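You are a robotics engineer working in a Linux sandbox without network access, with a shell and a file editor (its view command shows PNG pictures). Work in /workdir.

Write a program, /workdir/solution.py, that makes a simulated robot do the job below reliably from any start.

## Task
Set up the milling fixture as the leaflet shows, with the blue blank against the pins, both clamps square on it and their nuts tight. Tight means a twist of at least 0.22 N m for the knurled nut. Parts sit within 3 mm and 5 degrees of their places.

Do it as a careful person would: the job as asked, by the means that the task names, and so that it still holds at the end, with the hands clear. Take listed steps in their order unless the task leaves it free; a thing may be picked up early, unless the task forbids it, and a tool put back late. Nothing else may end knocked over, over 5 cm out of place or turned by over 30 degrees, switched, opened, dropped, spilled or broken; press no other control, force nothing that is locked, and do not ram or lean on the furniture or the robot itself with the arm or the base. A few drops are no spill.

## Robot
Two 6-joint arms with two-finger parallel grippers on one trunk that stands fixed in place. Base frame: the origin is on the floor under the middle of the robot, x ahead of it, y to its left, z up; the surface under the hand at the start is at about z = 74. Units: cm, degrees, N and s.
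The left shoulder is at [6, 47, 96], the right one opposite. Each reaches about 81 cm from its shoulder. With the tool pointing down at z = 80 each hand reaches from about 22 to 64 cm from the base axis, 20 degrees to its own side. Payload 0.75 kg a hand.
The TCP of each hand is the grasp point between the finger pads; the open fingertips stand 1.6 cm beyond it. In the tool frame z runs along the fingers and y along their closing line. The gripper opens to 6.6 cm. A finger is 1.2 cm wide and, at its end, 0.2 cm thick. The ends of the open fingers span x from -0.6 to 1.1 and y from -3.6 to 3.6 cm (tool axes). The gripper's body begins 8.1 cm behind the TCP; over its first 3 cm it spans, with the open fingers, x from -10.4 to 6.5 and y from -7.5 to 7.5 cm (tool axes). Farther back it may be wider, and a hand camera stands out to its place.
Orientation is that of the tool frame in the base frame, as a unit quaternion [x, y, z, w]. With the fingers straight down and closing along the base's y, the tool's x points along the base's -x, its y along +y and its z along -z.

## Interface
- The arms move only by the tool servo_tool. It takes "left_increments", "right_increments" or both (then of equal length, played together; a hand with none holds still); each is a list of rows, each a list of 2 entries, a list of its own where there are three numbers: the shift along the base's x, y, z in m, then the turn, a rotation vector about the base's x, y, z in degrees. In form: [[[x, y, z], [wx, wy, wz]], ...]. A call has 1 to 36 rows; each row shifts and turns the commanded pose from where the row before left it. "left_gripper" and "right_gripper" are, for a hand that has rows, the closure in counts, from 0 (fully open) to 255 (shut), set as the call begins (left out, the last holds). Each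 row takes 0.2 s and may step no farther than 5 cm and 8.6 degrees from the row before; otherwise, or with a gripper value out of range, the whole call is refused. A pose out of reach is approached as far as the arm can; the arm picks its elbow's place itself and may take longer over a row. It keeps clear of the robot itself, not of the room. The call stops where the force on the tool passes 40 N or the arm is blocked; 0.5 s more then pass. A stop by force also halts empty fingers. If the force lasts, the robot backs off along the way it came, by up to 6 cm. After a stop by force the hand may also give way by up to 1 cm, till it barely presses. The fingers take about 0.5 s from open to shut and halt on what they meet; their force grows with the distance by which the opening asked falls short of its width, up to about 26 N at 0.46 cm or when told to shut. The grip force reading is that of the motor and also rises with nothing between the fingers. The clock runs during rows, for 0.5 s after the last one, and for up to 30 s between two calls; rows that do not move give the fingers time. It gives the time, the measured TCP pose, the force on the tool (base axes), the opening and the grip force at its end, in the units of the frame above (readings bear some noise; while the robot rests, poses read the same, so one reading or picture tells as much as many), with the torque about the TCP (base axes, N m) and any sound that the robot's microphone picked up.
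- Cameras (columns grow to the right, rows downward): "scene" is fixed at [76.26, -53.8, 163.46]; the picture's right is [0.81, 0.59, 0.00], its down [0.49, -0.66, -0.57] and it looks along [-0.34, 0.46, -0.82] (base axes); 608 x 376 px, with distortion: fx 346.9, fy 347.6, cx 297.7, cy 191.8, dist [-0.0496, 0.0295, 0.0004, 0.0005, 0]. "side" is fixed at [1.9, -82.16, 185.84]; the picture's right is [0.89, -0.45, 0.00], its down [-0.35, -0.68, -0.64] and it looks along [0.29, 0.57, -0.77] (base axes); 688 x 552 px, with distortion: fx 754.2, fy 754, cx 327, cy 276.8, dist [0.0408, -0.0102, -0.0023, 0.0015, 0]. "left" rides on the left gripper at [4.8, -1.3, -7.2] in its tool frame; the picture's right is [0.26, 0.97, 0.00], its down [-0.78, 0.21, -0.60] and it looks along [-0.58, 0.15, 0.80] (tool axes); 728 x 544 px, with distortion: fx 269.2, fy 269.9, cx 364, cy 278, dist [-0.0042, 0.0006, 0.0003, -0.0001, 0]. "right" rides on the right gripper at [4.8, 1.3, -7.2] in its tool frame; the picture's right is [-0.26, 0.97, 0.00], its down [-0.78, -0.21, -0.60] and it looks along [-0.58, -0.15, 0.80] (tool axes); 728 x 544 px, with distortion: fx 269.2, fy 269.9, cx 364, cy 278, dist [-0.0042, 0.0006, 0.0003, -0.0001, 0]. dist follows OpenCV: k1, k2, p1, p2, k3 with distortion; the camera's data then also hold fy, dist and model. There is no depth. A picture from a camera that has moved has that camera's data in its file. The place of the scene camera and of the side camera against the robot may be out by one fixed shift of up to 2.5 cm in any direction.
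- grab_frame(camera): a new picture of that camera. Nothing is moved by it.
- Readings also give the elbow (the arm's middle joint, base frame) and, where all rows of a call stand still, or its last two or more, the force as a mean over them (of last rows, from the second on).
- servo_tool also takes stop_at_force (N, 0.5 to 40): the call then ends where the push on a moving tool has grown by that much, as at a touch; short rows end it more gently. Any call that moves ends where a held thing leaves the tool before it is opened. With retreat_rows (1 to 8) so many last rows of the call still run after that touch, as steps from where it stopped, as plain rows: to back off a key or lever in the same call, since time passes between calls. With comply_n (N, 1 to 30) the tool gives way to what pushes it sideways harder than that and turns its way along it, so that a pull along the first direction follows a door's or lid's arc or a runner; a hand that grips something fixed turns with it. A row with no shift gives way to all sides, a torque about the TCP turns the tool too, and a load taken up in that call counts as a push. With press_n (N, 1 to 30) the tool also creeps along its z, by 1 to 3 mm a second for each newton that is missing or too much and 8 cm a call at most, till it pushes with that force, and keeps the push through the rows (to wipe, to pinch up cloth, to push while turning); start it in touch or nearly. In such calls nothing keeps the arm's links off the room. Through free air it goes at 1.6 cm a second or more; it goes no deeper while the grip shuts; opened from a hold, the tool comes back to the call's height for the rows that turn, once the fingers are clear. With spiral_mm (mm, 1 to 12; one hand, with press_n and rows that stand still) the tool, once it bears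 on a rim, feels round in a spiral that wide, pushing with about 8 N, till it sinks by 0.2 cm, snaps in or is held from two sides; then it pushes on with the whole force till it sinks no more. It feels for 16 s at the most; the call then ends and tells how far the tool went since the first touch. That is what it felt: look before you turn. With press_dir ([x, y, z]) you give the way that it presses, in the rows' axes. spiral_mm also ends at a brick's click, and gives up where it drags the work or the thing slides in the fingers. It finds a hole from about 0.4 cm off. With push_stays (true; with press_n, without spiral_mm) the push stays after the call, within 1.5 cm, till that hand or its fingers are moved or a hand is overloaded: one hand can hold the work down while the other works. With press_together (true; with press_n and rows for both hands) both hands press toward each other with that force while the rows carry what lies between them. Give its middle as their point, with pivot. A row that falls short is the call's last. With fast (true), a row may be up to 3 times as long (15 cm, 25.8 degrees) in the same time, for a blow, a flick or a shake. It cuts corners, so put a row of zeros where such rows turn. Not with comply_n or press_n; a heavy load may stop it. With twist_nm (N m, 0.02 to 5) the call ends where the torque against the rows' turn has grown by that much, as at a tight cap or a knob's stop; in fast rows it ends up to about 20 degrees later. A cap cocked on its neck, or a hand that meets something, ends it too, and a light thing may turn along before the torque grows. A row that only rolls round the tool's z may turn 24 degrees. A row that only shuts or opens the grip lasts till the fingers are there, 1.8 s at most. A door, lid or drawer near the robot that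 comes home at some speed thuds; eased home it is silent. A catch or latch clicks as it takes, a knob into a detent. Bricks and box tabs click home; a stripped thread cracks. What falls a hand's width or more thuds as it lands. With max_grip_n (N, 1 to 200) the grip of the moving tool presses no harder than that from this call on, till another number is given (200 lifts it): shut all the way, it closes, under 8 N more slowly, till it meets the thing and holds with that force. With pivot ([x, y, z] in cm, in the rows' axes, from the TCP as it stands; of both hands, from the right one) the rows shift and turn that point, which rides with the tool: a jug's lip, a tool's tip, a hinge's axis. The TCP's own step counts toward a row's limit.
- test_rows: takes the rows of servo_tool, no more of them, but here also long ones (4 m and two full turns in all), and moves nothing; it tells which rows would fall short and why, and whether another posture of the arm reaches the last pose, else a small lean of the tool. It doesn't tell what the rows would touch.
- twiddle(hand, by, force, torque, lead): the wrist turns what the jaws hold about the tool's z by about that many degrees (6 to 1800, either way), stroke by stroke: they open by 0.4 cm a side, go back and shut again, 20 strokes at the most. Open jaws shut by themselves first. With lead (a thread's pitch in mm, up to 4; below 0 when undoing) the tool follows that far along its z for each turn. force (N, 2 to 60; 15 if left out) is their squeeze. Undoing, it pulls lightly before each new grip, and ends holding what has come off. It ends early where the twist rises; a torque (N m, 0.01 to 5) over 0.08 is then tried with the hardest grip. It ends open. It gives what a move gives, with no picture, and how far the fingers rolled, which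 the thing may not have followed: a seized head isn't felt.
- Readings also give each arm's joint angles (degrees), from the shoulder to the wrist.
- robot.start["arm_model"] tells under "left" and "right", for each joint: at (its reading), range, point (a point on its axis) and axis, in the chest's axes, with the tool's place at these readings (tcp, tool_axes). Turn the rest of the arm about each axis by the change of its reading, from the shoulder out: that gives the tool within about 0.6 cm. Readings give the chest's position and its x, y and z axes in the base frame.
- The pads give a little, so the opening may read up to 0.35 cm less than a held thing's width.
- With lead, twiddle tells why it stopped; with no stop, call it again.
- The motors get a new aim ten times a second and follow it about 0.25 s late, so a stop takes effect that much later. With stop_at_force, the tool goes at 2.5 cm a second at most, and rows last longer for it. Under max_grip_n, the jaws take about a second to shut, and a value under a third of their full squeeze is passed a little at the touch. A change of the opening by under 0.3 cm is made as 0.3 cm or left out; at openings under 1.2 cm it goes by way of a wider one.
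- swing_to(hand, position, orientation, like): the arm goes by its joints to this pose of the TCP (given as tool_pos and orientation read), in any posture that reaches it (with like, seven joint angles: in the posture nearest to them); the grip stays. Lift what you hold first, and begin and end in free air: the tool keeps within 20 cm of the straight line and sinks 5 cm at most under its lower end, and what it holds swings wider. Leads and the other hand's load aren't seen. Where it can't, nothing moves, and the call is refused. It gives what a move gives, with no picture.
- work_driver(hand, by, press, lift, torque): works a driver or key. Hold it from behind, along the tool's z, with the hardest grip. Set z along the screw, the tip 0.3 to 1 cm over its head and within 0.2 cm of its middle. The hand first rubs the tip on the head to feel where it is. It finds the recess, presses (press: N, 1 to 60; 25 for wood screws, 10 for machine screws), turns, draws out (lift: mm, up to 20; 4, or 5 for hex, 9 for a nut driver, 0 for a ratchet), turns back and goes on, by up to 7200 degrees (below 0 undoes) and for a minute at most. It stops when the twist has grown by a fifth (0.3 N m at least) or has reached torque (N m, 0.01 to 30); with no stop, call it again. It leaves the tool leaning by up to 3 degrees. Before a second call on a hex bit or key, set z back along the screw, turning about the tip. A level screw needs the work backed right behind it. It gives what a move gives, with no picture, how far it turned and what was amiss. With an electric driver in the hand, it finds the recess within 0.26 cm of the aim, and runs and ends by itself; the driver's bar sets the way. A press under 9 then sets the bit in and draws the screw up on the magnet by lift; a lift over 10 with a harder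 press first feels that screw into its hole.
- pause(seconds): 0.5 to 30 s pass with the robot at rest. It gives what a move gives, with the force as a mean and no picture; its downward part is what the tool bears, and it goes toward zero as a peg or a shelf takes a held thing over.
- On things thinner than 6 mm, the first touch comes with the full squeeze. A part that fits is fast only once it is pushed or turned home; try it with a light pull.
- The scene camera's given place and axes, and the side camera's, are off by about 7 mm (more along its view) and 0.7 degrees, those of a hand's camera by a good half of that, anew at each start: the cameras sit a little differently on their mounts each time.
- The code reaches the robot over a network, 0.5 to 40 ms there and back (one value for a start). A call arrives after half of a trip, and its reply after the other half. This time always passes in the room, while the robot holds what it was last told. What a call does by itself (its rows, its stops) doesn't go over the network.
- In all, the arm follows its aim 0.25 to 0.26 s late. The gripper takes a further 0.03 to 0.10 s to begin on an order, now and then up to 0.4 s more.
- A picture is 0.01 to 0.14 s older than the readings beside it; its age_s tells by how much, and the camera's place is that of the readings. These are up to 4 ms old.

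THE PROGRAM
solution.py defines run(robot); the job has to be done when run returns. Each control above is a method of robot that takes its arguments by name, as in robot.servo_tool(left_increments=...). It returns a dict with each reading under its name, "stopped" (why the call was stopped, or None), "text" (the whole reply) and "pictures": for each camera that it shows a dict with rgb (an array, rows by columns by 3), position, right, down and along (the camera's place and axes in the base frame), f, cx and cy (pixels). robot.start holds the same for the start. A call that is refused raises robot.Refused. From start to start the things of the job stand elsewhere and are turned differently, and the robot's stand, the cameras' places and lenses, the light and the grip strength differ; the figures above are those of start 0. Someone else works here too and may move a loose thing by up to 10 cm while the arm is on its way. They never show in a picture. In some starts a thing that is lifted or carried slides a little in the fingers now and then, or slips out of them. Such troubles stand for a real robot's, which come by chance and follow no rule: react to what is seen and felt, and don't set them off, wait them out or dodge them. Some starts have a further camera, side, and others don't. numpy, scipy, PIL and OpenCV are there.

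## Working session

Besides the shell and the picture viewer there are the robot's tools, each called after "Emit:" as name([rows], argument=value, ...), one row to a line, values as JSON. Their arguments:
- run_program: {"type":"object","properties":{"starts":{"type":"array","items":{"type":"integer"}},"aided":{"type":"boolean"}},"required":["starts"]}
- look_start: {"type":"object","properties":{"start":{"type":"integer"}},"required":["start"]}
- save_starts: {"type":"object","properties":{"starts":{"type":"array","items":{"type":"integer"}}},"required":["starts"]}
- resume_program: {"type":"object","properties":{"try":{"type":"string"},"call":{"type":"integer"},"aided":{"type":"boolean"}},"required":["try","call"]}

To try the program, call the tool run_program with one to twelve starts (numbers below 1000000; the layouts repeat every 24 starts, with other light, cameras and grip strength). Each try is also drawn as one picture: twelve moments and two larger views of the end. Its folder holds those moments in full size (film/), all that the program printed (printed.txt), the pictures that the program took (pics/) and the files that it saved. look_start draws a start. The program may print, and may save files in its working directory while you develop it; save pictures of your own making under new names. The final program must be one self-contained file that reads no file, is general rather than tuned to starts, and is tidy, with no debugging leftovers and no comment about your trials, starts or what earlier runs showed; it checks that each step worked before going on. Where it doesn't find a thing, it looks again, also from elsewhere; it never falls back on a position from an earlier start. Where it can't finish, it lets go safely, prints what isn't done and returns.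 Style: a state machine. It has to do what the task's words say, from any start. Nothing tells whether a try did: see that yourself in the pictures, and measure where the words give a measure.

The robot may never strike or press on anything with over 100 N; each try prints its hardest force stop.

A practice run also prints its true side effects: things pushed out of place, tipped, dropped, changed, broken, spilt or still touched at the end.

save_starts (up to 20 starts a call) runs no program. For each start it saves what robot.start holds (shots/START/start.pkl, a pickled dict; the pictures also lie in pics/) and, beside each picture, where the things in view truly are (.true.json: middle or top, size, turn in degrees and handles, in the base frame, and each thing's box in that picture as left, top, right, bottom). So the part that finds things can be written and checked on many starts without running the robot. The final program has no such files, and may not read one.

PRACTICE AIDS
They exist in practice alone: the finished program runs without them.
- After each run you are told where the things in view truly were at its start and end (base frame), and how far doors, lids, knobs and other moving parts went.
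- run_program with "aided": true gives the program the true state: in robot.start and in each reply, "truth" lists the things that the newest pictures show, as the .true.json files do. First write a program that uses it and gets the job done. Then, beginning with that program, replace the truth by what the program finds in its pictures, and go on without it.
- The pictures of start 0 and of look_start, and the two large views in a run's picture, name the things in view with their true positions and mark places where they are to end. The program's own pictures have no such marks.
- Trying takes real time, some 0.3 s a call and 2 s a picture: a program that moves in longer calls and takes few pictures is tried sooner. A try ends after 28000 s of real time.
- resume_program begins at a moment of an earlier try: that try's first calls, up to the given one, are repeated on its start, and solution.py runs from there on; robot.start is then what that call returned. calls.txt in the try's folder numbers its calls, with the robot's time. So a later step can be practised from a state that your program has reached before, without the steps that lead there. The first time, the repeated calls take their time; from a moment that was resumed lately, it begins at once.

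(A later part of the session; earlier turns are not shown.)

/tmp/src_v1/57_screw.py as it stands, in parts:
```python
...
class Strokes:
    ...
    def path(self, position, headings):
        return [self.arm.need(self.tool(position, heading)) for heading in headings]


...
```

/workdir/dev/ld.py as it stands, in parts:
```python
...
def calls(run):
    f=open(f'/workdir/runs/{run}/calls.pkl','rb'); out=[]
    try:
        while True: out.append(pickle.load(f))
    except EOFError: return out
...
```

```bash
cd /workdir; cat src/50_plan.py
```

```text
# ---------------------------------------------------------------- planning

# The gripper keeps clear of the robot's deck on the far side of this plane.
DECK_NORMAL, DECK_DISTANCE = np.array([0.866, 0, 0.5]), 65.0
# The fingers' spare room on each side as they take or leave a part, each with its cost.
TAKING, LEAVING = ((0.7, 0), (0.45, 0.6), (0.3, 1.5)), ((0.55, 0), (0.35, 0.3))
RELAY_COST, TUMBLED_COST = 4.0, 100.0


@dataclass(eq=False)
class Hold:
    """A way to hold a part: its pose in the tool's frame.

    A rough hold, aslant or end to end, only serves to lift a lying peg to a better spot; it gives the span it needs.
    """
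    pose: np.ndarray
    cost: float
    lying: bool = False
    span: float = 0.0


@dataclass
class Carry:
    """One arm's way with a part: the tool's pose where it takes it and where it leaves it."""
    cost: float
    arm: Arm
    hold: Hold
    pick: np.ndarray
    opening: float
    place: Place
    drop: np.ndarray
    leaving: float


def holding(point, heading, lean, depth):
    """The part's pose in a tool that pinches a point of it, with the fingers' lowest corner so far below that."""
    corner = np.array([0.38 + 0.55 * np.sign(lean) * min(1, abs(lean) / (10 * DEG)), 0, 1.6])
    down = np.array([np.sin(lean), 0, np.cos(lean)])
    pinch = np.array([0.38, 0, corner[2] - (depth - (corner[0] - 0.38) * down[0]) / down[2]])
    return frame(pinch) @ inverse(tool_frame(point, heading, lean))


@functools.cache
def holds_of(kind):
    """The ways to hold a kind of part, upright or lying, at each lean of the fingers."""
    holds = []
    for degrees in (0, 10, 18, 25, 30, 35, 40, 45, 50, -10, -18, -25, -30, -35, -40, -45, -50):
        lean = degrees * DEG
        cost = 0.6 * (degrees / 40) ** 2 + 0.008 * max(0, abs(degrees) - 40) ** 2 + 0.8 * (degrees < 0)
        if kind == "blank":
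            holds += [Hold(holding([0, y, 0.8], np.pi / 2, lean, 0.6), cost + 2 * abs(y)) for y in (0, -1, 1)]
        elif kind == "clamp":
            holds += [Hold(holding([x, 0, 0.8], heading, lean, 0.6), cost + 0.6 * abs(x - 1.4))
                      for x in (1.4, 0, 3) for heading in (0, np.pi)]
        elif kind == "washer":
            holds.append(Hold(holding([0, 0, 0.2], 0, lean, 0.45), cost))
            if abs(degrees) < 20:
                holds.append(Hold(holding([0, 0, 0.25], 0, lean, 0.24), cost + 2))
        elif kind == "nut":
            holds.append(Hold(holding([0, 0, 1.15], 0, lean, 0.7), cost))
        else:
            length, lying = HEIGHTS[kind], frame(rotation=rot_y(np.pi / 2))
            height = min(length - 0.4, 2.5)
            shank_hidden = degrees < 15
            holds.append(Hold(holding([0, 0, height], 0, lean, 0.7), cost + 0.5 * shank_hidden))
            ways = [(height, heading, 0.0) for heading in (0, 180) if degrees % 10 == 0 or abs(degrees) == 45]
            if abs(degrees) in (0, 25, 35, 45):
                ways += [(height, heading, 2.7) for heading in (40, 140, 220, 320)]
                ways += [(length / 2, heading, length) for heading in (90, 270)]
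            for along, heading, span in ways:
                pose = holding([along, 0, 0], heading * DEG, lean, 0.56) @ lying
                holds.append(Hold(pose, cost + (7 if span else 1), True, span))
        if abs(degrees) not in (10, 25, 35):
            for (rest, height, _), heading in itertools.product(tumbled_rests(kind), (0, np.pi)):
                pinch = carry(rest, [0, 0, 1.15]) * [1, 0, 0] if kind == "nut" else np.zeros(3)
                pose = holding(pinch + max(0.8, height - 0.3) * UP, heading, lean, 0.6) @ rest
                holds.append(Hold(pose, cost + 1, True, HEIGHTS[kind] if abs(rest[2, 1]) > 0.5 else 0.0))
    return holds


@functools.cache
def snatches_of(kind):
    """Rough holds from all sides, for a lying peg that no other hold can get at."""
    headings = [degrees * DEG for degrees in range(0, 360, 10) if degrees % 180 and kind in PEGS]
    holds = []
    for lean, heading in itertools.product(np.array([0, 20, 30, 34, 38, 42, 45, 48]) * DEG, headings):
        along = HEIGHTS[kind] / 2 + 0.7 * np.cos(heading) ** 2
        pose = holding([along, 0, 0], heading, lean, 0.56) @ frame(rotation=rot_y(np.pi / 2))
        span = 2 * np.abs(carry(pose, SHAPES[kind].corners)[:, 1]).max()
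        holds.append(Hold(pose, 8 + abs(np.sin(2 * heading)), True, span))
    return holds


def turns_of(kind):
    """The turns about its own z under which a part is the same."""
    step = {"blank": 180, "clamp": 360}.get(kind, 15)
    return [frame(rotation=rot_z(angle)) for angle in np.arange(0, 360, step) * DEG]


def strain(arm, tool):
    """How awkward a pose is for an arm: 0 when easy, more where it has failed before, infinite when out of reach."""
    q = arm.solve(tool)
    if q is None:
        return np.inf
    spare = np.minimum(q - JOINT_LOW, JOINT_HIGH - q) / DEG
    over_deck = carry(chain(arm.shoulder, q)[0], [-3, 0, -8]) @ DECK_NORMAL - DECK_DISTANCE
    if over_deck < 0:
        return np.inf
    limits = 2 * (np.maximum(1 - np.r_[spare, over_deck] / [20, 10, 20, 30, 20, 25, 2], 0) ** 2).sum()
    failures = sum(np.all(np.abs(twist(other, tool)) < np.repeat([1.5, 12 * DEG], 3)) for other in arm.failed)
    return float(limits + 0.05 * q[5] ** 2 + 3 * failures)


def crowding(around, bench, tool, opening, closed=0.0):
    """The cost of having the hand near other things as it comes down to a pose; infinite where it would touch."""
    fingers = np.vstack([carry(pose, shape.corners) for shape, pose in fingers_at(tool, opening)])
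    if carry(tool, PALM.corners)[:, 2].min() < bench + 0.4 or fingers[:, 2].min() < bench - 0.05:
        return np.inf
    gap = around.hand_gap(tool, opening, closed)
    if gap > 0.05:
        gap = min(gap, around.hand_gap(shifted(tool, 1.5 * UP), opening))
    return 5 * max(0, 1 - gap / 0.8) ** 2 if gap > 0.05 else np.inf


class Stance:
    """The best ways for the hands to have one part at one pose."""

    def __init__(self, world, part, pose, spares):
        self.kind, self.pose, self.spares = part.kind, pose, spares
        self.bench = min(world.bench, carry(pose, part.shape.corners)[:, 2].min())
        self.around = Surroundings(world.bodies(part), pose[:3, 3])
        self.found = {}

    def effort(self, arm, tool):
        """The strain of a pose, and more where the hand's camera would see a standing peg end on."""
        return strain(arm, tool) + 12 * (self.kind in PEGS and is_upright(self.pose) and tool[2, 0] > 0.4)

    def best(self, arm, hold):
        """The cost, the tool's pose and the fingers' opening."""
        if (arm, hold) not in self.found:
            tools = [self.pose @ turn @ inverse(hold.pose) for turn in turns_of(self.kind)]
            tools = [tool for tool in tools if abs(tool[2, 1]) < 0.1 and lean_of(tool) < 52 * DEG]
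            best, width = (np.inf, None, None), WIDTHS[self.kind]
            for cost, tool in sorted(((self.effort(arm, tool), tool) for tool in tools), key=lambda pair: pair[0]):
                if cost < best[0] and arm.solve(shifted(tool, 4 * UP), 3 * DEG) is not None:
                    for spare, extra in self.spares:
                        opening = (hold.span or width) + 2 * spare
                        if cost + extra < best[0]:
                            total = cost + extra + crowding(self.around, self.bench, tool, opening, width - 0.15)
                            best = min(best, (total, tool, opening), key=lambda way: way[0])
            self.found[arm, hold] = best
        return self.found[arm, hold]


def ranked(stance, arms, holds=holds_of):
    """Each arm and hold that is possible in a stance, the cheapest first."""
    ways = [(stance.best(arm, hold)[0] + hold.cost, arm, hold) for arm in arms for hold in holds(stance.kind)]
    return sorted([way for way in ways if way[0] < np.inf], key=lambda way: way[0])


def cheapest(ways, stance):
    """The way that is best when it also has to serve in another stance."""
    best = (np.inf, None, None)
    for cost, arm, hold in ways:
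        if cost < best[0]:
            best = min(best, (cost + stance.best(arm, hold)[0], arm, hold), key=lambda way: way[0])
    return best


def central_spots(world, arms):
    """Spots on the bench, those that suit both arms first."""
    spots = [spot for spot in level_grid([42, 0, world.bench], 18, 31, 0.4).reshape(-1, 3) if world.margin(spot) > 4]
    return sorted(spots, key=lambda spot: max(np.linalg.norm(spot - arm.shoulder) for arm in arms))


def free_poses(world, part, arms, rest):
    """The poses in which a part has room to rest in one way, at a few central spots."""
    round_top = part.kind not in PERIODS and abs(rest[2, 2]) > 0.9
    turns = np.arange(0, 1 if round_top else 180 if part.kind == "blank" else 360, 22.5) * DEG
    used, free, apart = [], [], 7 if tumbled(part.kind, part.pose) else 3
    for spot in central_spots(world, arms):
        if len(used) < 10 and all(np.linalg.norm(spot - other) > apart for other in used):
            around = Surroundings(world.bodies(part), spot, 12)
            poses = [frame(spot, rot_z(turn)) @ rest for turn in turns]
            poses = [pose for pose in poses if around.gap(part.shape, pose) > 1.5
                     and min(map(world.margin, carry(pose, part.shape.corners))) > 1.5]
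            free += poses
            used += [spot] if poses else []
    return free


def relay_places(world, part, arms):
    """Free places that suit both arms, each with the cost of leaving the part there."""
    places = []
    if part.kind in PEGS:
        places = [(0, in_hole(world.plate, hole)) for hole in np.flatnonzero((RINGS == "-") & (HOLES[:, 0] < -2))]
        places = [(cost, place) for cost, place in places if not world.occupied(Thing(part.kind, place.pose))
                  and np.linalg.norm(place.pose[:3, 3] - part.pose[:3, 3]) > 1]
        if is_upright(part.pose):
            return places
    ways = rests(part.kind)[-1:] + (tumbled_rests(part.kind) if tumbled(part.kind, part.pose) else [])
    for rank, (rest, *_) in enumerate(ways):
        cost = 2 * (part.kind in PEGS) + TUMBLED_COST * min(rank, 2)
        places += [(cost, Place(pose)) for pose in free_poses(world, part, arms, rest)]
    return places


def ways_on(kind, pose, arms, lasts):
    """The ways worth trying after a relay: the last ones to the goal, or those that turn a tumbled part a step on."""
    if not tumbled(kind, pose):
        return [way for way in lasts if way[2].lying != is_upright(pose)][:12]
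    halfway = tumbled_rests(kind)[0][0]
    after = np.eye(4) if pose[2, :3] @ halfway[2, :3] > 0.9 else halfway
    holds = [hold for hold in holds_of(kind) if lean_of(after @ inverse(hold.pose)) < 46 * DEG]
    return [(hold.cost, arm, hold) for hold in holds for arm in arms]


def plan_carry(world, arms, part, goal, held=None, direct=True):
    """The next carry on the best way to the goal: straight there, or to a place where the part is taken anew.

    For a part that is in a hand already, held gives the arm and the hold.
    """
    start = Stance(world, part, part.pose, TAKING)
    end = Stance(world, part, shifted(goal.pose, goal.release * UP), LEAVING)
    firsts = [(0, *held)] if held else ranked(start, arms) or ranked(start, arms, snatches_of)
    best, arm, hold = cheapest(firsts if direct and not tumbled(part.kind, part.pose) else [], end)
    choice = (arm, hold, goal, end)
    if firsts and best > RELAY_COST + firsts[0][0]:
        lasts = ranked(end, arms)
        for extra, place in relay_places(world, part, arms):
            if RELAY_COST + extra > best:
                break
            middle = Stance(world, part, place.pose, TAKING)
            cost, arm, hold = cheapest(firsts[:20], middle)
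            cost += RELAY_COST + extra
            if cost < best:
                onward = cheapest(ways_on(part.kind, place.pose, arms, lasts), middle)[0]
                cost += onward if onward < np.inf else 30 if place.entry else 60
            if cost < best:
                best, choice = cost, (arm, hold, place, middle)
    if best == np.inf:
        return None
    arm, hold, place, stance = choice
    return Carry(best, arm, hold, *start.best(arm, hold)[1:], place, *stance.best(arm, hold)[1:])


@dataclass
class Drag:
    """A level stroke with the shut fingertips pressed on a part, and where it should leave the part."""
    cost: float
    arm: Arm
    start: np.ndarray
    stroke: np.ndarray
    result: np.ndarray


def slid(part, point, stroke):
    """The poses through which a flat part trails when a point of it is moved."""
    poses, count = [part.pose], int(np.linalg.norm(stroke) / 0.7) + 1
    for _ in range(count):
        middle = carry(poses[-1], part.shape.middle)
        across = np.cross(UP, carry(poses[-1], point) - middle)
        turn = across @ stroke / count / (part.shape.radius ** 2 + across @ across)
        poses.append(moved(poses[-1], np.r_[stroke / count - turn * across, turn * UP], middle))
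    return poses


def drag_start(world, arm, around, contact, stroke):
    """The cost and the tool's pose for shut fingertips on a point, clear for a stroke."""
    best = (np.inf, None)
    for lean in (0, 15, 25, 32, 37, 42):
        tool = tool_frame(contact, arm.bearing(contact), lean * DEG)
        tool = shifted(tool, contact - carry(tool, FINGERTIP + [0.5 if lean else 0, 0, 0.3]))
        poses = [shifted(tool, share * stroke) for share in (-0.05, 0.5, 1)]
        cost = np.mean([strain(arm, pose) for pose in poses])
        if cost < best[0]:
            cost += np.mean([crowding(around, world.bench, pose, 0) for pose in poses])
            best = min(best, (cost, tool), key=lambda way: way[0])
    return best


def plan_drag(world, arms, part):
    """A drag that brings a far or hemmed-in blank or clamp to where it can be picked up; or None."""
    arm = min(arms, key=lambda arm: np.linalg.norm(arm.shoulder - part.middle))
    inward = unit((arm.shoulder - part.middle) * [1, 1, 0])
    around = Surroundings(world.bodies(part), part.middle)
    points = box([0], (-6.2, 0, 6.2), [0.6]) if part.kind == "blank" else box((1.4, 4.3), [0], [0.6])
    top = carry(part.pose, part.shape.corners)[:, 2].max()
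    least, best = min(0.5, around.gap(part.shape, shifted(part.pose, 0.1 * UP))), None
    for point, swerve, length in itertools.product(points, (0, 35, -35, 70, -70), (3, 6, 9)):
        stroke = rot_z(swerve * DEG) @ inward * length
        cost, start = drag_start(world, arm, around, np.r_[carry(part.pose, point)[:2], top], stroke)
        if cost + 0.15 * length >= (best.cost if best else np.inf):
            continue
        poses = slid(part, point, stroke)
        gap = min(around.gap(part.shape, shifted(pose, 0.1 * UP)) for pose in poses[1:])
        if gap >= least and min(map(world.margin, carry(poses[-1], part.shape.corners))) > 3:
            picks = ranked(Stance(world, part, poses[-1], TAKING), [arm])
            cost += picks[0][0] if picks else 20 - length * np.cos(swerve * DEG)
            cost += 0.15 * length + 2 * max(0, 1.5 - gap)
            if best is None or cost < best.cost:
                best = Drag(cost, arm, start, stroke, poses[-1])
    return best
```

```bash
cd /workdir; python3 - <<'E'
import re
for r in ('064_start193','064_start197'):
    L=[l.split() for l in open(f'runs/{r}/calls.txt')]
    print(r, ' '.join(f"{l[0]}:{l[1].split('.')[0]}" for l in L if l[-1]=='grab_frame')[-1500:])
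E
ls runs/064_start193/pics | grep png | tr '\n' ' ' | tail -c 1100; echo; ls runs/064_start197/pics | grep png | tr '\n' ' ' | tail -c 1700 | head -c 800; cat runs/064_start193/pics/468_left.json; grep -n "def sits" -A22 src/*.py; grep -n "def push" -A32 src/10_arm.py; grep -n "def leaflet_steps" -A40 src/*.py
```

```text
064_start193 6:10 8:12 10:16 12:18 14:21 16:24 18:26 20:30 22:33 24:35 26:37 28:39 30:41 32:43 34:45 36:48 38:51 40:55 42:57 44:60 46:63 48:64 50:68 52:70 54:73 56:74 58:77 60:79 62:81 64:83 66:103 72:111 75:114 78:117 81:119 83:123 86:125 90:130 93:139 98:147 101:149 105:153 108:162 113:171 117:174 122:178 125:180 129:184 131:188 137:196 142:201 146:204 148:209 153:218 155:219 159:223 161:227 166:237 170:240 174:244 176:250 181:260 185:263 189:266 191:274 196:282 200:285 204:289 207:299 213:313 216:316 220:320 222:326 224:330 226:333 232:344 234:347 236:350 238:356 243:366 258:385 260:388 262:391 264:395 268:400 270:402 272:406 276:414 278:416 280:418 282:420 284:422 286:424 288:426 290:428 293:433 295:434 297:437 299:439 301:441 303:443 305:445 307:447 309:453 311:455 313:459 316:496 318:498 320:502 325:537 327:539 329:541 331:543 333:545 335:548 337:550 339:551 342:555 344:557 346:559 348:561 350:563 352:566 354:568 356:569 358:575 360:578 362:582 365:619 367:621 369:625 374:660 376:662 378:664 380:666 382:669 384:671 386:673 388:675 391:679 393:681 395:683 397:685 399:687 401:690 403:692 405:693 407:699 409:702 411:706 414:743 416:745 418:749 420:781 422:784 424:787 427:791 429:793 431:795 433:797 435:799 437:802 439:804 441:805 444:809 446:811 448:813 450:815 452:817 454:820 456:822 458:824 460:830 462:832 464:836 467:873 469:876 471:879
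064_start197 283:416 288:425 293:430 296:440 301:447 304:450 309:455 311:461 317:471 322:475 325:478 328:488 333:498 336:500 339:503 341:510 348:524 352:529 356:532 362:546 370:567 378:590 385:610 393:632 400:653 408:672 413:680 418:690 424:700 429:710 478:756 481:765 488:774 493:779 495:780 500:785 502:786 507:790 509:791 514:795 518:800 521:808 523:810 525:814 527:817 529:820 531:824 534:828 536:830 538:832 540:834 542:836 544:838 546:841 548:842 551:847 553:849 555:851 557:853 559:855 561:857 563:860 565:861 567:868 569:870 571:874 573:880 575:882 577:886 580:891 582:892 584:894 586:896 588:899 590:901 592:903 594:905 597:910 599:911 601:914 603:916 605:918 607:920 609:923 611:924 613:930 615:933 617:936 619:942 621:944 623:948 626:952 628:954 630:956 632:958 634:960 636:963 638:965 640:967 643:971 645:972 647:974 649:976 651:979 653:981 655:983 657:985 659:991 661:994 663:997 665:1002 667:1005 669:1009 674:1021 676:1022 678:1024 680:1027 682:1029 684:1031 686:1033 688:1035 691:1040 693:1041 695:1044 697:1046 699:1048 701:1050 703:1053 705:1054 707:1060 709:1063 711:1067 713:1074 715:1076 717:1080 720:1084 722:1086 724:1088 726:1090 728:1092 730:1095 732:1097 734:1099 737:1103 739:1104 741:1106 743:1108 745:1111 747:1113 749:1115 751:1117 753:1124 755:1127 757:1131 759:1137 761:1139 763:1143 766:1148 768:1150 770:1152 772:1154 774:1156 776:1158 778:1160 780:1162 783:1166 785:1168 787:1170 789:1172 791:1174 793:1177 795:1179 797:1180 799:1187 801:1190 803:1194 805:1198 807:1201 809:1205
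.png 336_right.png 338_right.png 340_right.png 342_right.png 344_right.png 346_right.png 348_right.png 351_right.png 353_right.png 357_left.png 359_left.png 361_left.png 367_left.png 369_left.png 371_left.png 373_left.png 375_left.png 377_left.png 379_left.png 381_left.png 384_right.png 386_right.png 388_right.png 391_right.png 393_right.png 395_right.png 397_right.png 399_right.png 401_right.png 403_right.png 405_right.png 409_left.png 411_left.png 413_left.png 419_left.png 421_left.png 423_left.png 425_left.png 427_left.png 429_left.png 431_left.png 433_left.png 436_right.png 438_right.png 440_right.png 442_right.png 444_right.png 446_right.png 449_right.png 451_right.png 453_right.png 455_right.png 457_right.png 461_left.png 463_left.png 465_left.png 468_left.png 470_left.png 472_left.png 475_left.png 477_left.png 479_left.png 481_left.png 483_left.png 485_left.png 487_left.png 489_left.png 492_right.png 494_right.png 496_right.png 498_right.png 500_right.png 502_right.png 504_right.png 507_right.png 509_right.png 511_right.png 513_right.png 517_left.png 519_left.png 521_left.png 
 596_left.png 598_left.png 600_left.png 603_right.png 605_right.png 607_right.png 609_right.png 611_right.png 613_right.png 615_right.png 617_right.png 619_left.png 621_left.png 623_left.png 626_left.png 628_left.png 630_left.png 633_left.png 635_left.png 637_left.png 639_left.png 641_left.png 643_left.png 645_left.png 647_left.png 650_right.png 652_right.png 654_right.png 656_right.png 658_right.png 660_right.png 662_right.png 664_right.png 667_left.png 669_left.png 671_left.png 673_left.png 675_left.png 677_left.png 680_left.png 682_left.png 684_left.png 686_left.png 688_left.png 690_left.png 692_left.png 694_left.png 697_right.png 699_right.png 701_right.png 703_right.png 705_right.png 708_right.png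 710_right.png 712_right.png 714_left.png 716_left.png 718_left.png 720_left.png 722_left{"position": [39.23, 31.83, 95.37], "right": [0.2082, 0.9781, -0.0086], "down": [0.7562, -0.1553, 0.6357], "along": [0.6204, -0.1389, -0.7719], "f": 269.2, "cx": 364.0, "cy": 278.0, "fy": 269.9, "dist": [-0.0042, 0.0006, 0.0003, -0.0001, 0], "model": "radial", "age_s": 0.055}src/40_world.py:49:def sits(part, place, share=0.57):
src/40_world.py-50-    """Whether a part rests in a place, within a share of the 3 mm and 5 degrees that the job allows."""
src/40_world.py-51-    off = inverse(place.pose) @ part.pose
src/40_world.py-52-    turn = wrap(np.arctan2(off[1, 0], off[0, 0]), PERIODS[part.kind]) if part.kind in PERIODS else 0
src/40_world.py-53-    return on_axis(part, place, share) and abs(off[2, 3]) < 0.25 and abs(turn) < 5 * DEG * share
src/40_world.py-54-
src/40_world.py-55-
src/40_world.py-56-def in_hole(plate, hole):
src/40_world.py-57-    return Place(plate @ frame(HOLES[hole] - SHANK * UP), SHANK, 0.35, hole)
src/40_world.py-58-
src/40_world.py-59-
src/40_world.py-60-def leaflet_steps(plate):
src/40_world.py-61-    """The kinds of part in the leaflet's order, each with its place."""
src/40_world.py-62-    steps = [(kind, in_hole(plate, hole))
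src/40_world.py-63-             for kind, holes in zip(PEGS, (BUTTON_HOLES, PIN_HOLES, POST_HOLES)) for hole in holes]
src/40_world.py-64-    steps.append(("blank", Place(plate @ frame([-2.4, -0.2, 1.2]))))
src/40_world.py-65-    for kind, height, release in (("clamp", CLAMP_SEAT, 0.0), ("washer", WASHER_SEAT, 0.62), ("nut", NUT_SEAT, 0.5)):
src/40_world.py-66-        steps += [(kind, Place(plate @ frame(HOLES[hole] + height * UP), STUD_HEIGHT - height, release))
src/40_world.py-67-                  for hole in STUD_HOLES]
src/40_world.py-68-    return steps
src/40_world.py-69-
src/40_world.py-70-
src/40_world.py-71-class World:
203:    def push(self, pose, force):
204-        """Go to a pose at which something stops the tool, and on by as much as the joints give under a force."""
205-        q = self.need(pose)
206-        self.line(self.pose_at(q + SOFTNESS * (force @ jacobian(self.shoulder, q)[:3])), 0.5, free=False)
207-
208-    def settle(self, pose, within, tries=2):
209-        """Aim anew until the fingertips are within so much of their place along each base axis."""
210-        for _ in range(tries):
211-            if np.all(np.abs(carry(pose, FINGERTIP) - carry(self.pose, FINGERTIP)) < within):
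212-                break
213-            self.follow([self.need(pose)], free=False)
214-
215-    def opened(self, opening):
216-        """The option that sets the fingers as a call begins."""
217-        return {self.side + "_gripper": round(float(np.clip(255 * (1 - opening / FULL_OPENING), 0, 255)))}
218-
219-    def grip(self, opening):
220-        self.send([], rest=1, **self.opened(opening))
221-
222-    def press(self, force, stroke=None, **options):
223-        """Let the robot push the tool down, then on along a stroke; the commanded pose is then no longer known."""
224-        rows = [[[0, 0, 0], [0, 0, 0]]] * 2
225-        if stroke is not None:
226-            count = int(np.linalg.norm(stroke) / 0.6) + 1
227-            rows = rows * 3 + [[list(stroke / count / 100), [0, 0, 0]]] * count
228-        self.in_step = False
229-        self.servo(rows, press_n=force, press_dir=[0, 0, -1], **options)
230-
231-    # ----- the hand's camera
232-
233-    def adjust(self, errors):
234-        """Take on the errors of the joints' readings, of the camera's mount and of the shoulder's place."""
235-        self.offsets, self.mount = errors[:6], twisted(self.nominal_mount, errors[6:12])
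src/40_world.py:60:def leaflet_steps(plate):
src/40_world.py-61-    """The kinds of part in the leaflet's order, each with its place."""
src/40_world.py-62-    steps = [(kind, in_hole(plate, hole))
src/40_world.py-63-             for kind, holes in zip(PEGS, (BUTTON_HOLES, PIN_HOLES, POST_HOLES)) for hole in holes]
src/40_world.py-64-    steps.append(("blank", Place(plate @ frame([-2.4, -0.2, 1.2]))))
src/40_world.py-65-    for kind, height, release in (("clamp", CLAMP_SEAT, 0.0), ("washer", WASHER_SEAT, 0.62), ("nut", NUT_SEAT, 0.5)):
src/40_world.py-66-        steps += [(kind, Place(plate @ frame(HOLES[hole] + height * UP), STUD_HEIGHT - height, release))
src/40_world.py-67-                  for hole in STUD_HOLES]
src/40_world.py-68-    return steps
src/40_world.py-69-
src/40_world.py-70-
src/40_world.py-71-class World:
src/40_world.py-72-    """The bench and the things on it."""
src/40_world.py-73-
src/40_world.py-74-    def __init__(self, plate):
src/40_world.py-75-        self.plate, self.bench = plate, plate[2, 3] - PLATE_HEIGHT
src/40_world.py-76-        self.things = [Thing("plate", plate), *[Thing("stud", plate @ frame(HOLES[hole])) for hole in STUD_HOLES]]
src/40_world.py-77-        self.outline = None
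src/40_world.py-78-        self.upset = set()  # the kinds of which a part has been lost, and may have tumbled
src/40_world.py-79-
src/40_world.py-80-    def margin(self, point):
src/40_world.py-81-        """How far within the bench's edge a point lies."""
src/40_world.py-82-        return cv2.pointPolygonTest(self.outline, (float(point[0]), float(point[1])), True)
src/40_world.py-83-
src/40_world.py-84-    def occupied(self, thing):
src/40_world.py-85-        return any(overlap(thing, other) for other in self.things)
src/40_world.py-86-
src/40_world.py-87-    def bodies(self, *left_out):
src/40_world.py-88-        return [(thing.shape, thing.pose) for thing in self.things if thing not in left_out]
src/40_world.py-89-
src/40_world.py-90-    def of_kind(self, *kinds):
src/40_world.py-91-        return [thing for thing in self.things if thing.kind in kinds]
src/40_world.py-92-
src/40_world.py-93-
src/40_world.py-94-class Surroundings:
src/40_world.py-95-    """The bodies near one place, ready for many questions about clearance."""
src/40_world.py-96-
src/40_world.py-97-    def __init__(self, bodies, place, reach=26):
src/40_world.py-98-        near = [(shape, pose) for shape, pose in bodies if shape.distance(carry(inverse(pose), place)) < reach]
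src/40_world.py-99-        self.points = np.vstack([np.zeros((0, 3)), *[carry(pose, shape.skin) for shape, pose in near]])
src/40_world.py-100-        self.large = [(shape, inverse(pose)) for shape, pose in near if shape.radius > 3]
```

```bash
cd /workdir; cat > /tmp/sheet.py <<'E'
import sys,glob,cv2,numpy as np,os
r=sys.argv[1]; want=[int(a) for a in sys.argv[3:]]
L=[l.split() for l in open(f'runs/{r}/calls.txt')]
G=[(int(l[0]),l[1]) for l in L if l[-1]=='grab_frame']
P=[p for p in sorted(glob.glob(f'runs/{r}/pics/*.png')) if not os.path.basename(p).startswith('000')]
print(len(G),len(P))
ims=[]
for (c,t),p in zip(G,P):
    if c in want:
        im=cv2.imread(p)[90:470,150:590]
        cv2.putText(im,f'{c} {t} {os.path.basename(p)}',(4,16),0,0.55,(0,255,255),2)
        ims.append(im)
while len(ims)%4: ims.append(ims[0]*0)
cv2.imwrite(sys.argv[2],np.vstack([np.hstack(ims[i:i+4]) for i in range(0,len(ims),4)]))
E
python3 /tmp/sheet.py 064_start193 /tmp/a.png 238 243 258 260; python3 /tmp/sheet.py 064_start197 /tmp/b.png 488 493 495 500 502 507 509 514 518 521 523 525; sed -n 236,260p runs/064_start193/calls.txt | tr '\n' ';'; echo; sed -n 486,522p runs/064_start197/calls.txt | tr '\n' ';'
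```

```text
178 178
261 261
236 350.6 s grab_frame;237 356.2 s servo_tool;238 356.4 s grab_frame;239 358.3 s servo_tool;240 359.7 s servo_tool;241 361.0 s servo_tool;242 365.9 s servo_tool;243 366.2 s grab_frame;244 367.7 s servo_tool;245 368.5 s servo_tool;246 369.2 s servo_tool;247 370.5 s servo_tool;248 371.6 s servo_tool;249 372.9 s servo_tool;250 374.9 s servo_tool;251 377.0 s servo_tool;252 377.8 s swing_to;253 378.5 s servo_tool;254 380.4 s servo_tool;255 382.3 s servo_tool;256 383.6 s servo_tool;257 384.9 s servo_tool;258 385.1 s grab_frame;259 388.7 s servo_tool;260 388.9 s grab_frame;
486 770.2 s servo_tool;487 774.5 s servo_tool;488 774.8 s grab_frame;489 775.9 s servo_tool;490 776.6 s servo_tool;491 777.3 s servo_tool;492 779.0 s servo_tool;493 779.3 s grab_frame;494 780.2 s servo_tool;495 780.5 s grab_frame;496 782.0 s servo_tool;497 782.7 s servo_tool;498 783.4 s servo_tool;499 784.8 s servo_tool;500 785.0 s grab_frame;501 785.9 s servo_tool;502 786.2 s grab_frame;503 787.5 s servo_tool;504 788.2 s servo_tool;505 788.9 s servo_tool;506 790.2 s servo_tool;507 790.5 s grab_frame;508 791.4 s servo_tool;509 791.6 s grab_frame;510 792.7 s servo_tool;511 793.4 s servo_tool;512 794.1 s servo_tool;513 795.5 s servo_tool;514 795.7 s grab_frame;515 797.8 s servo_tool;516 798.7 s servo_tool;517 800.0 s servo_tool;518 800.3 s grab_frame;519 804.8 s servo_tool;520 807.9 s servo_tool;521 808.2 s grab_frame;522 810.6 s servo_tool;
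```

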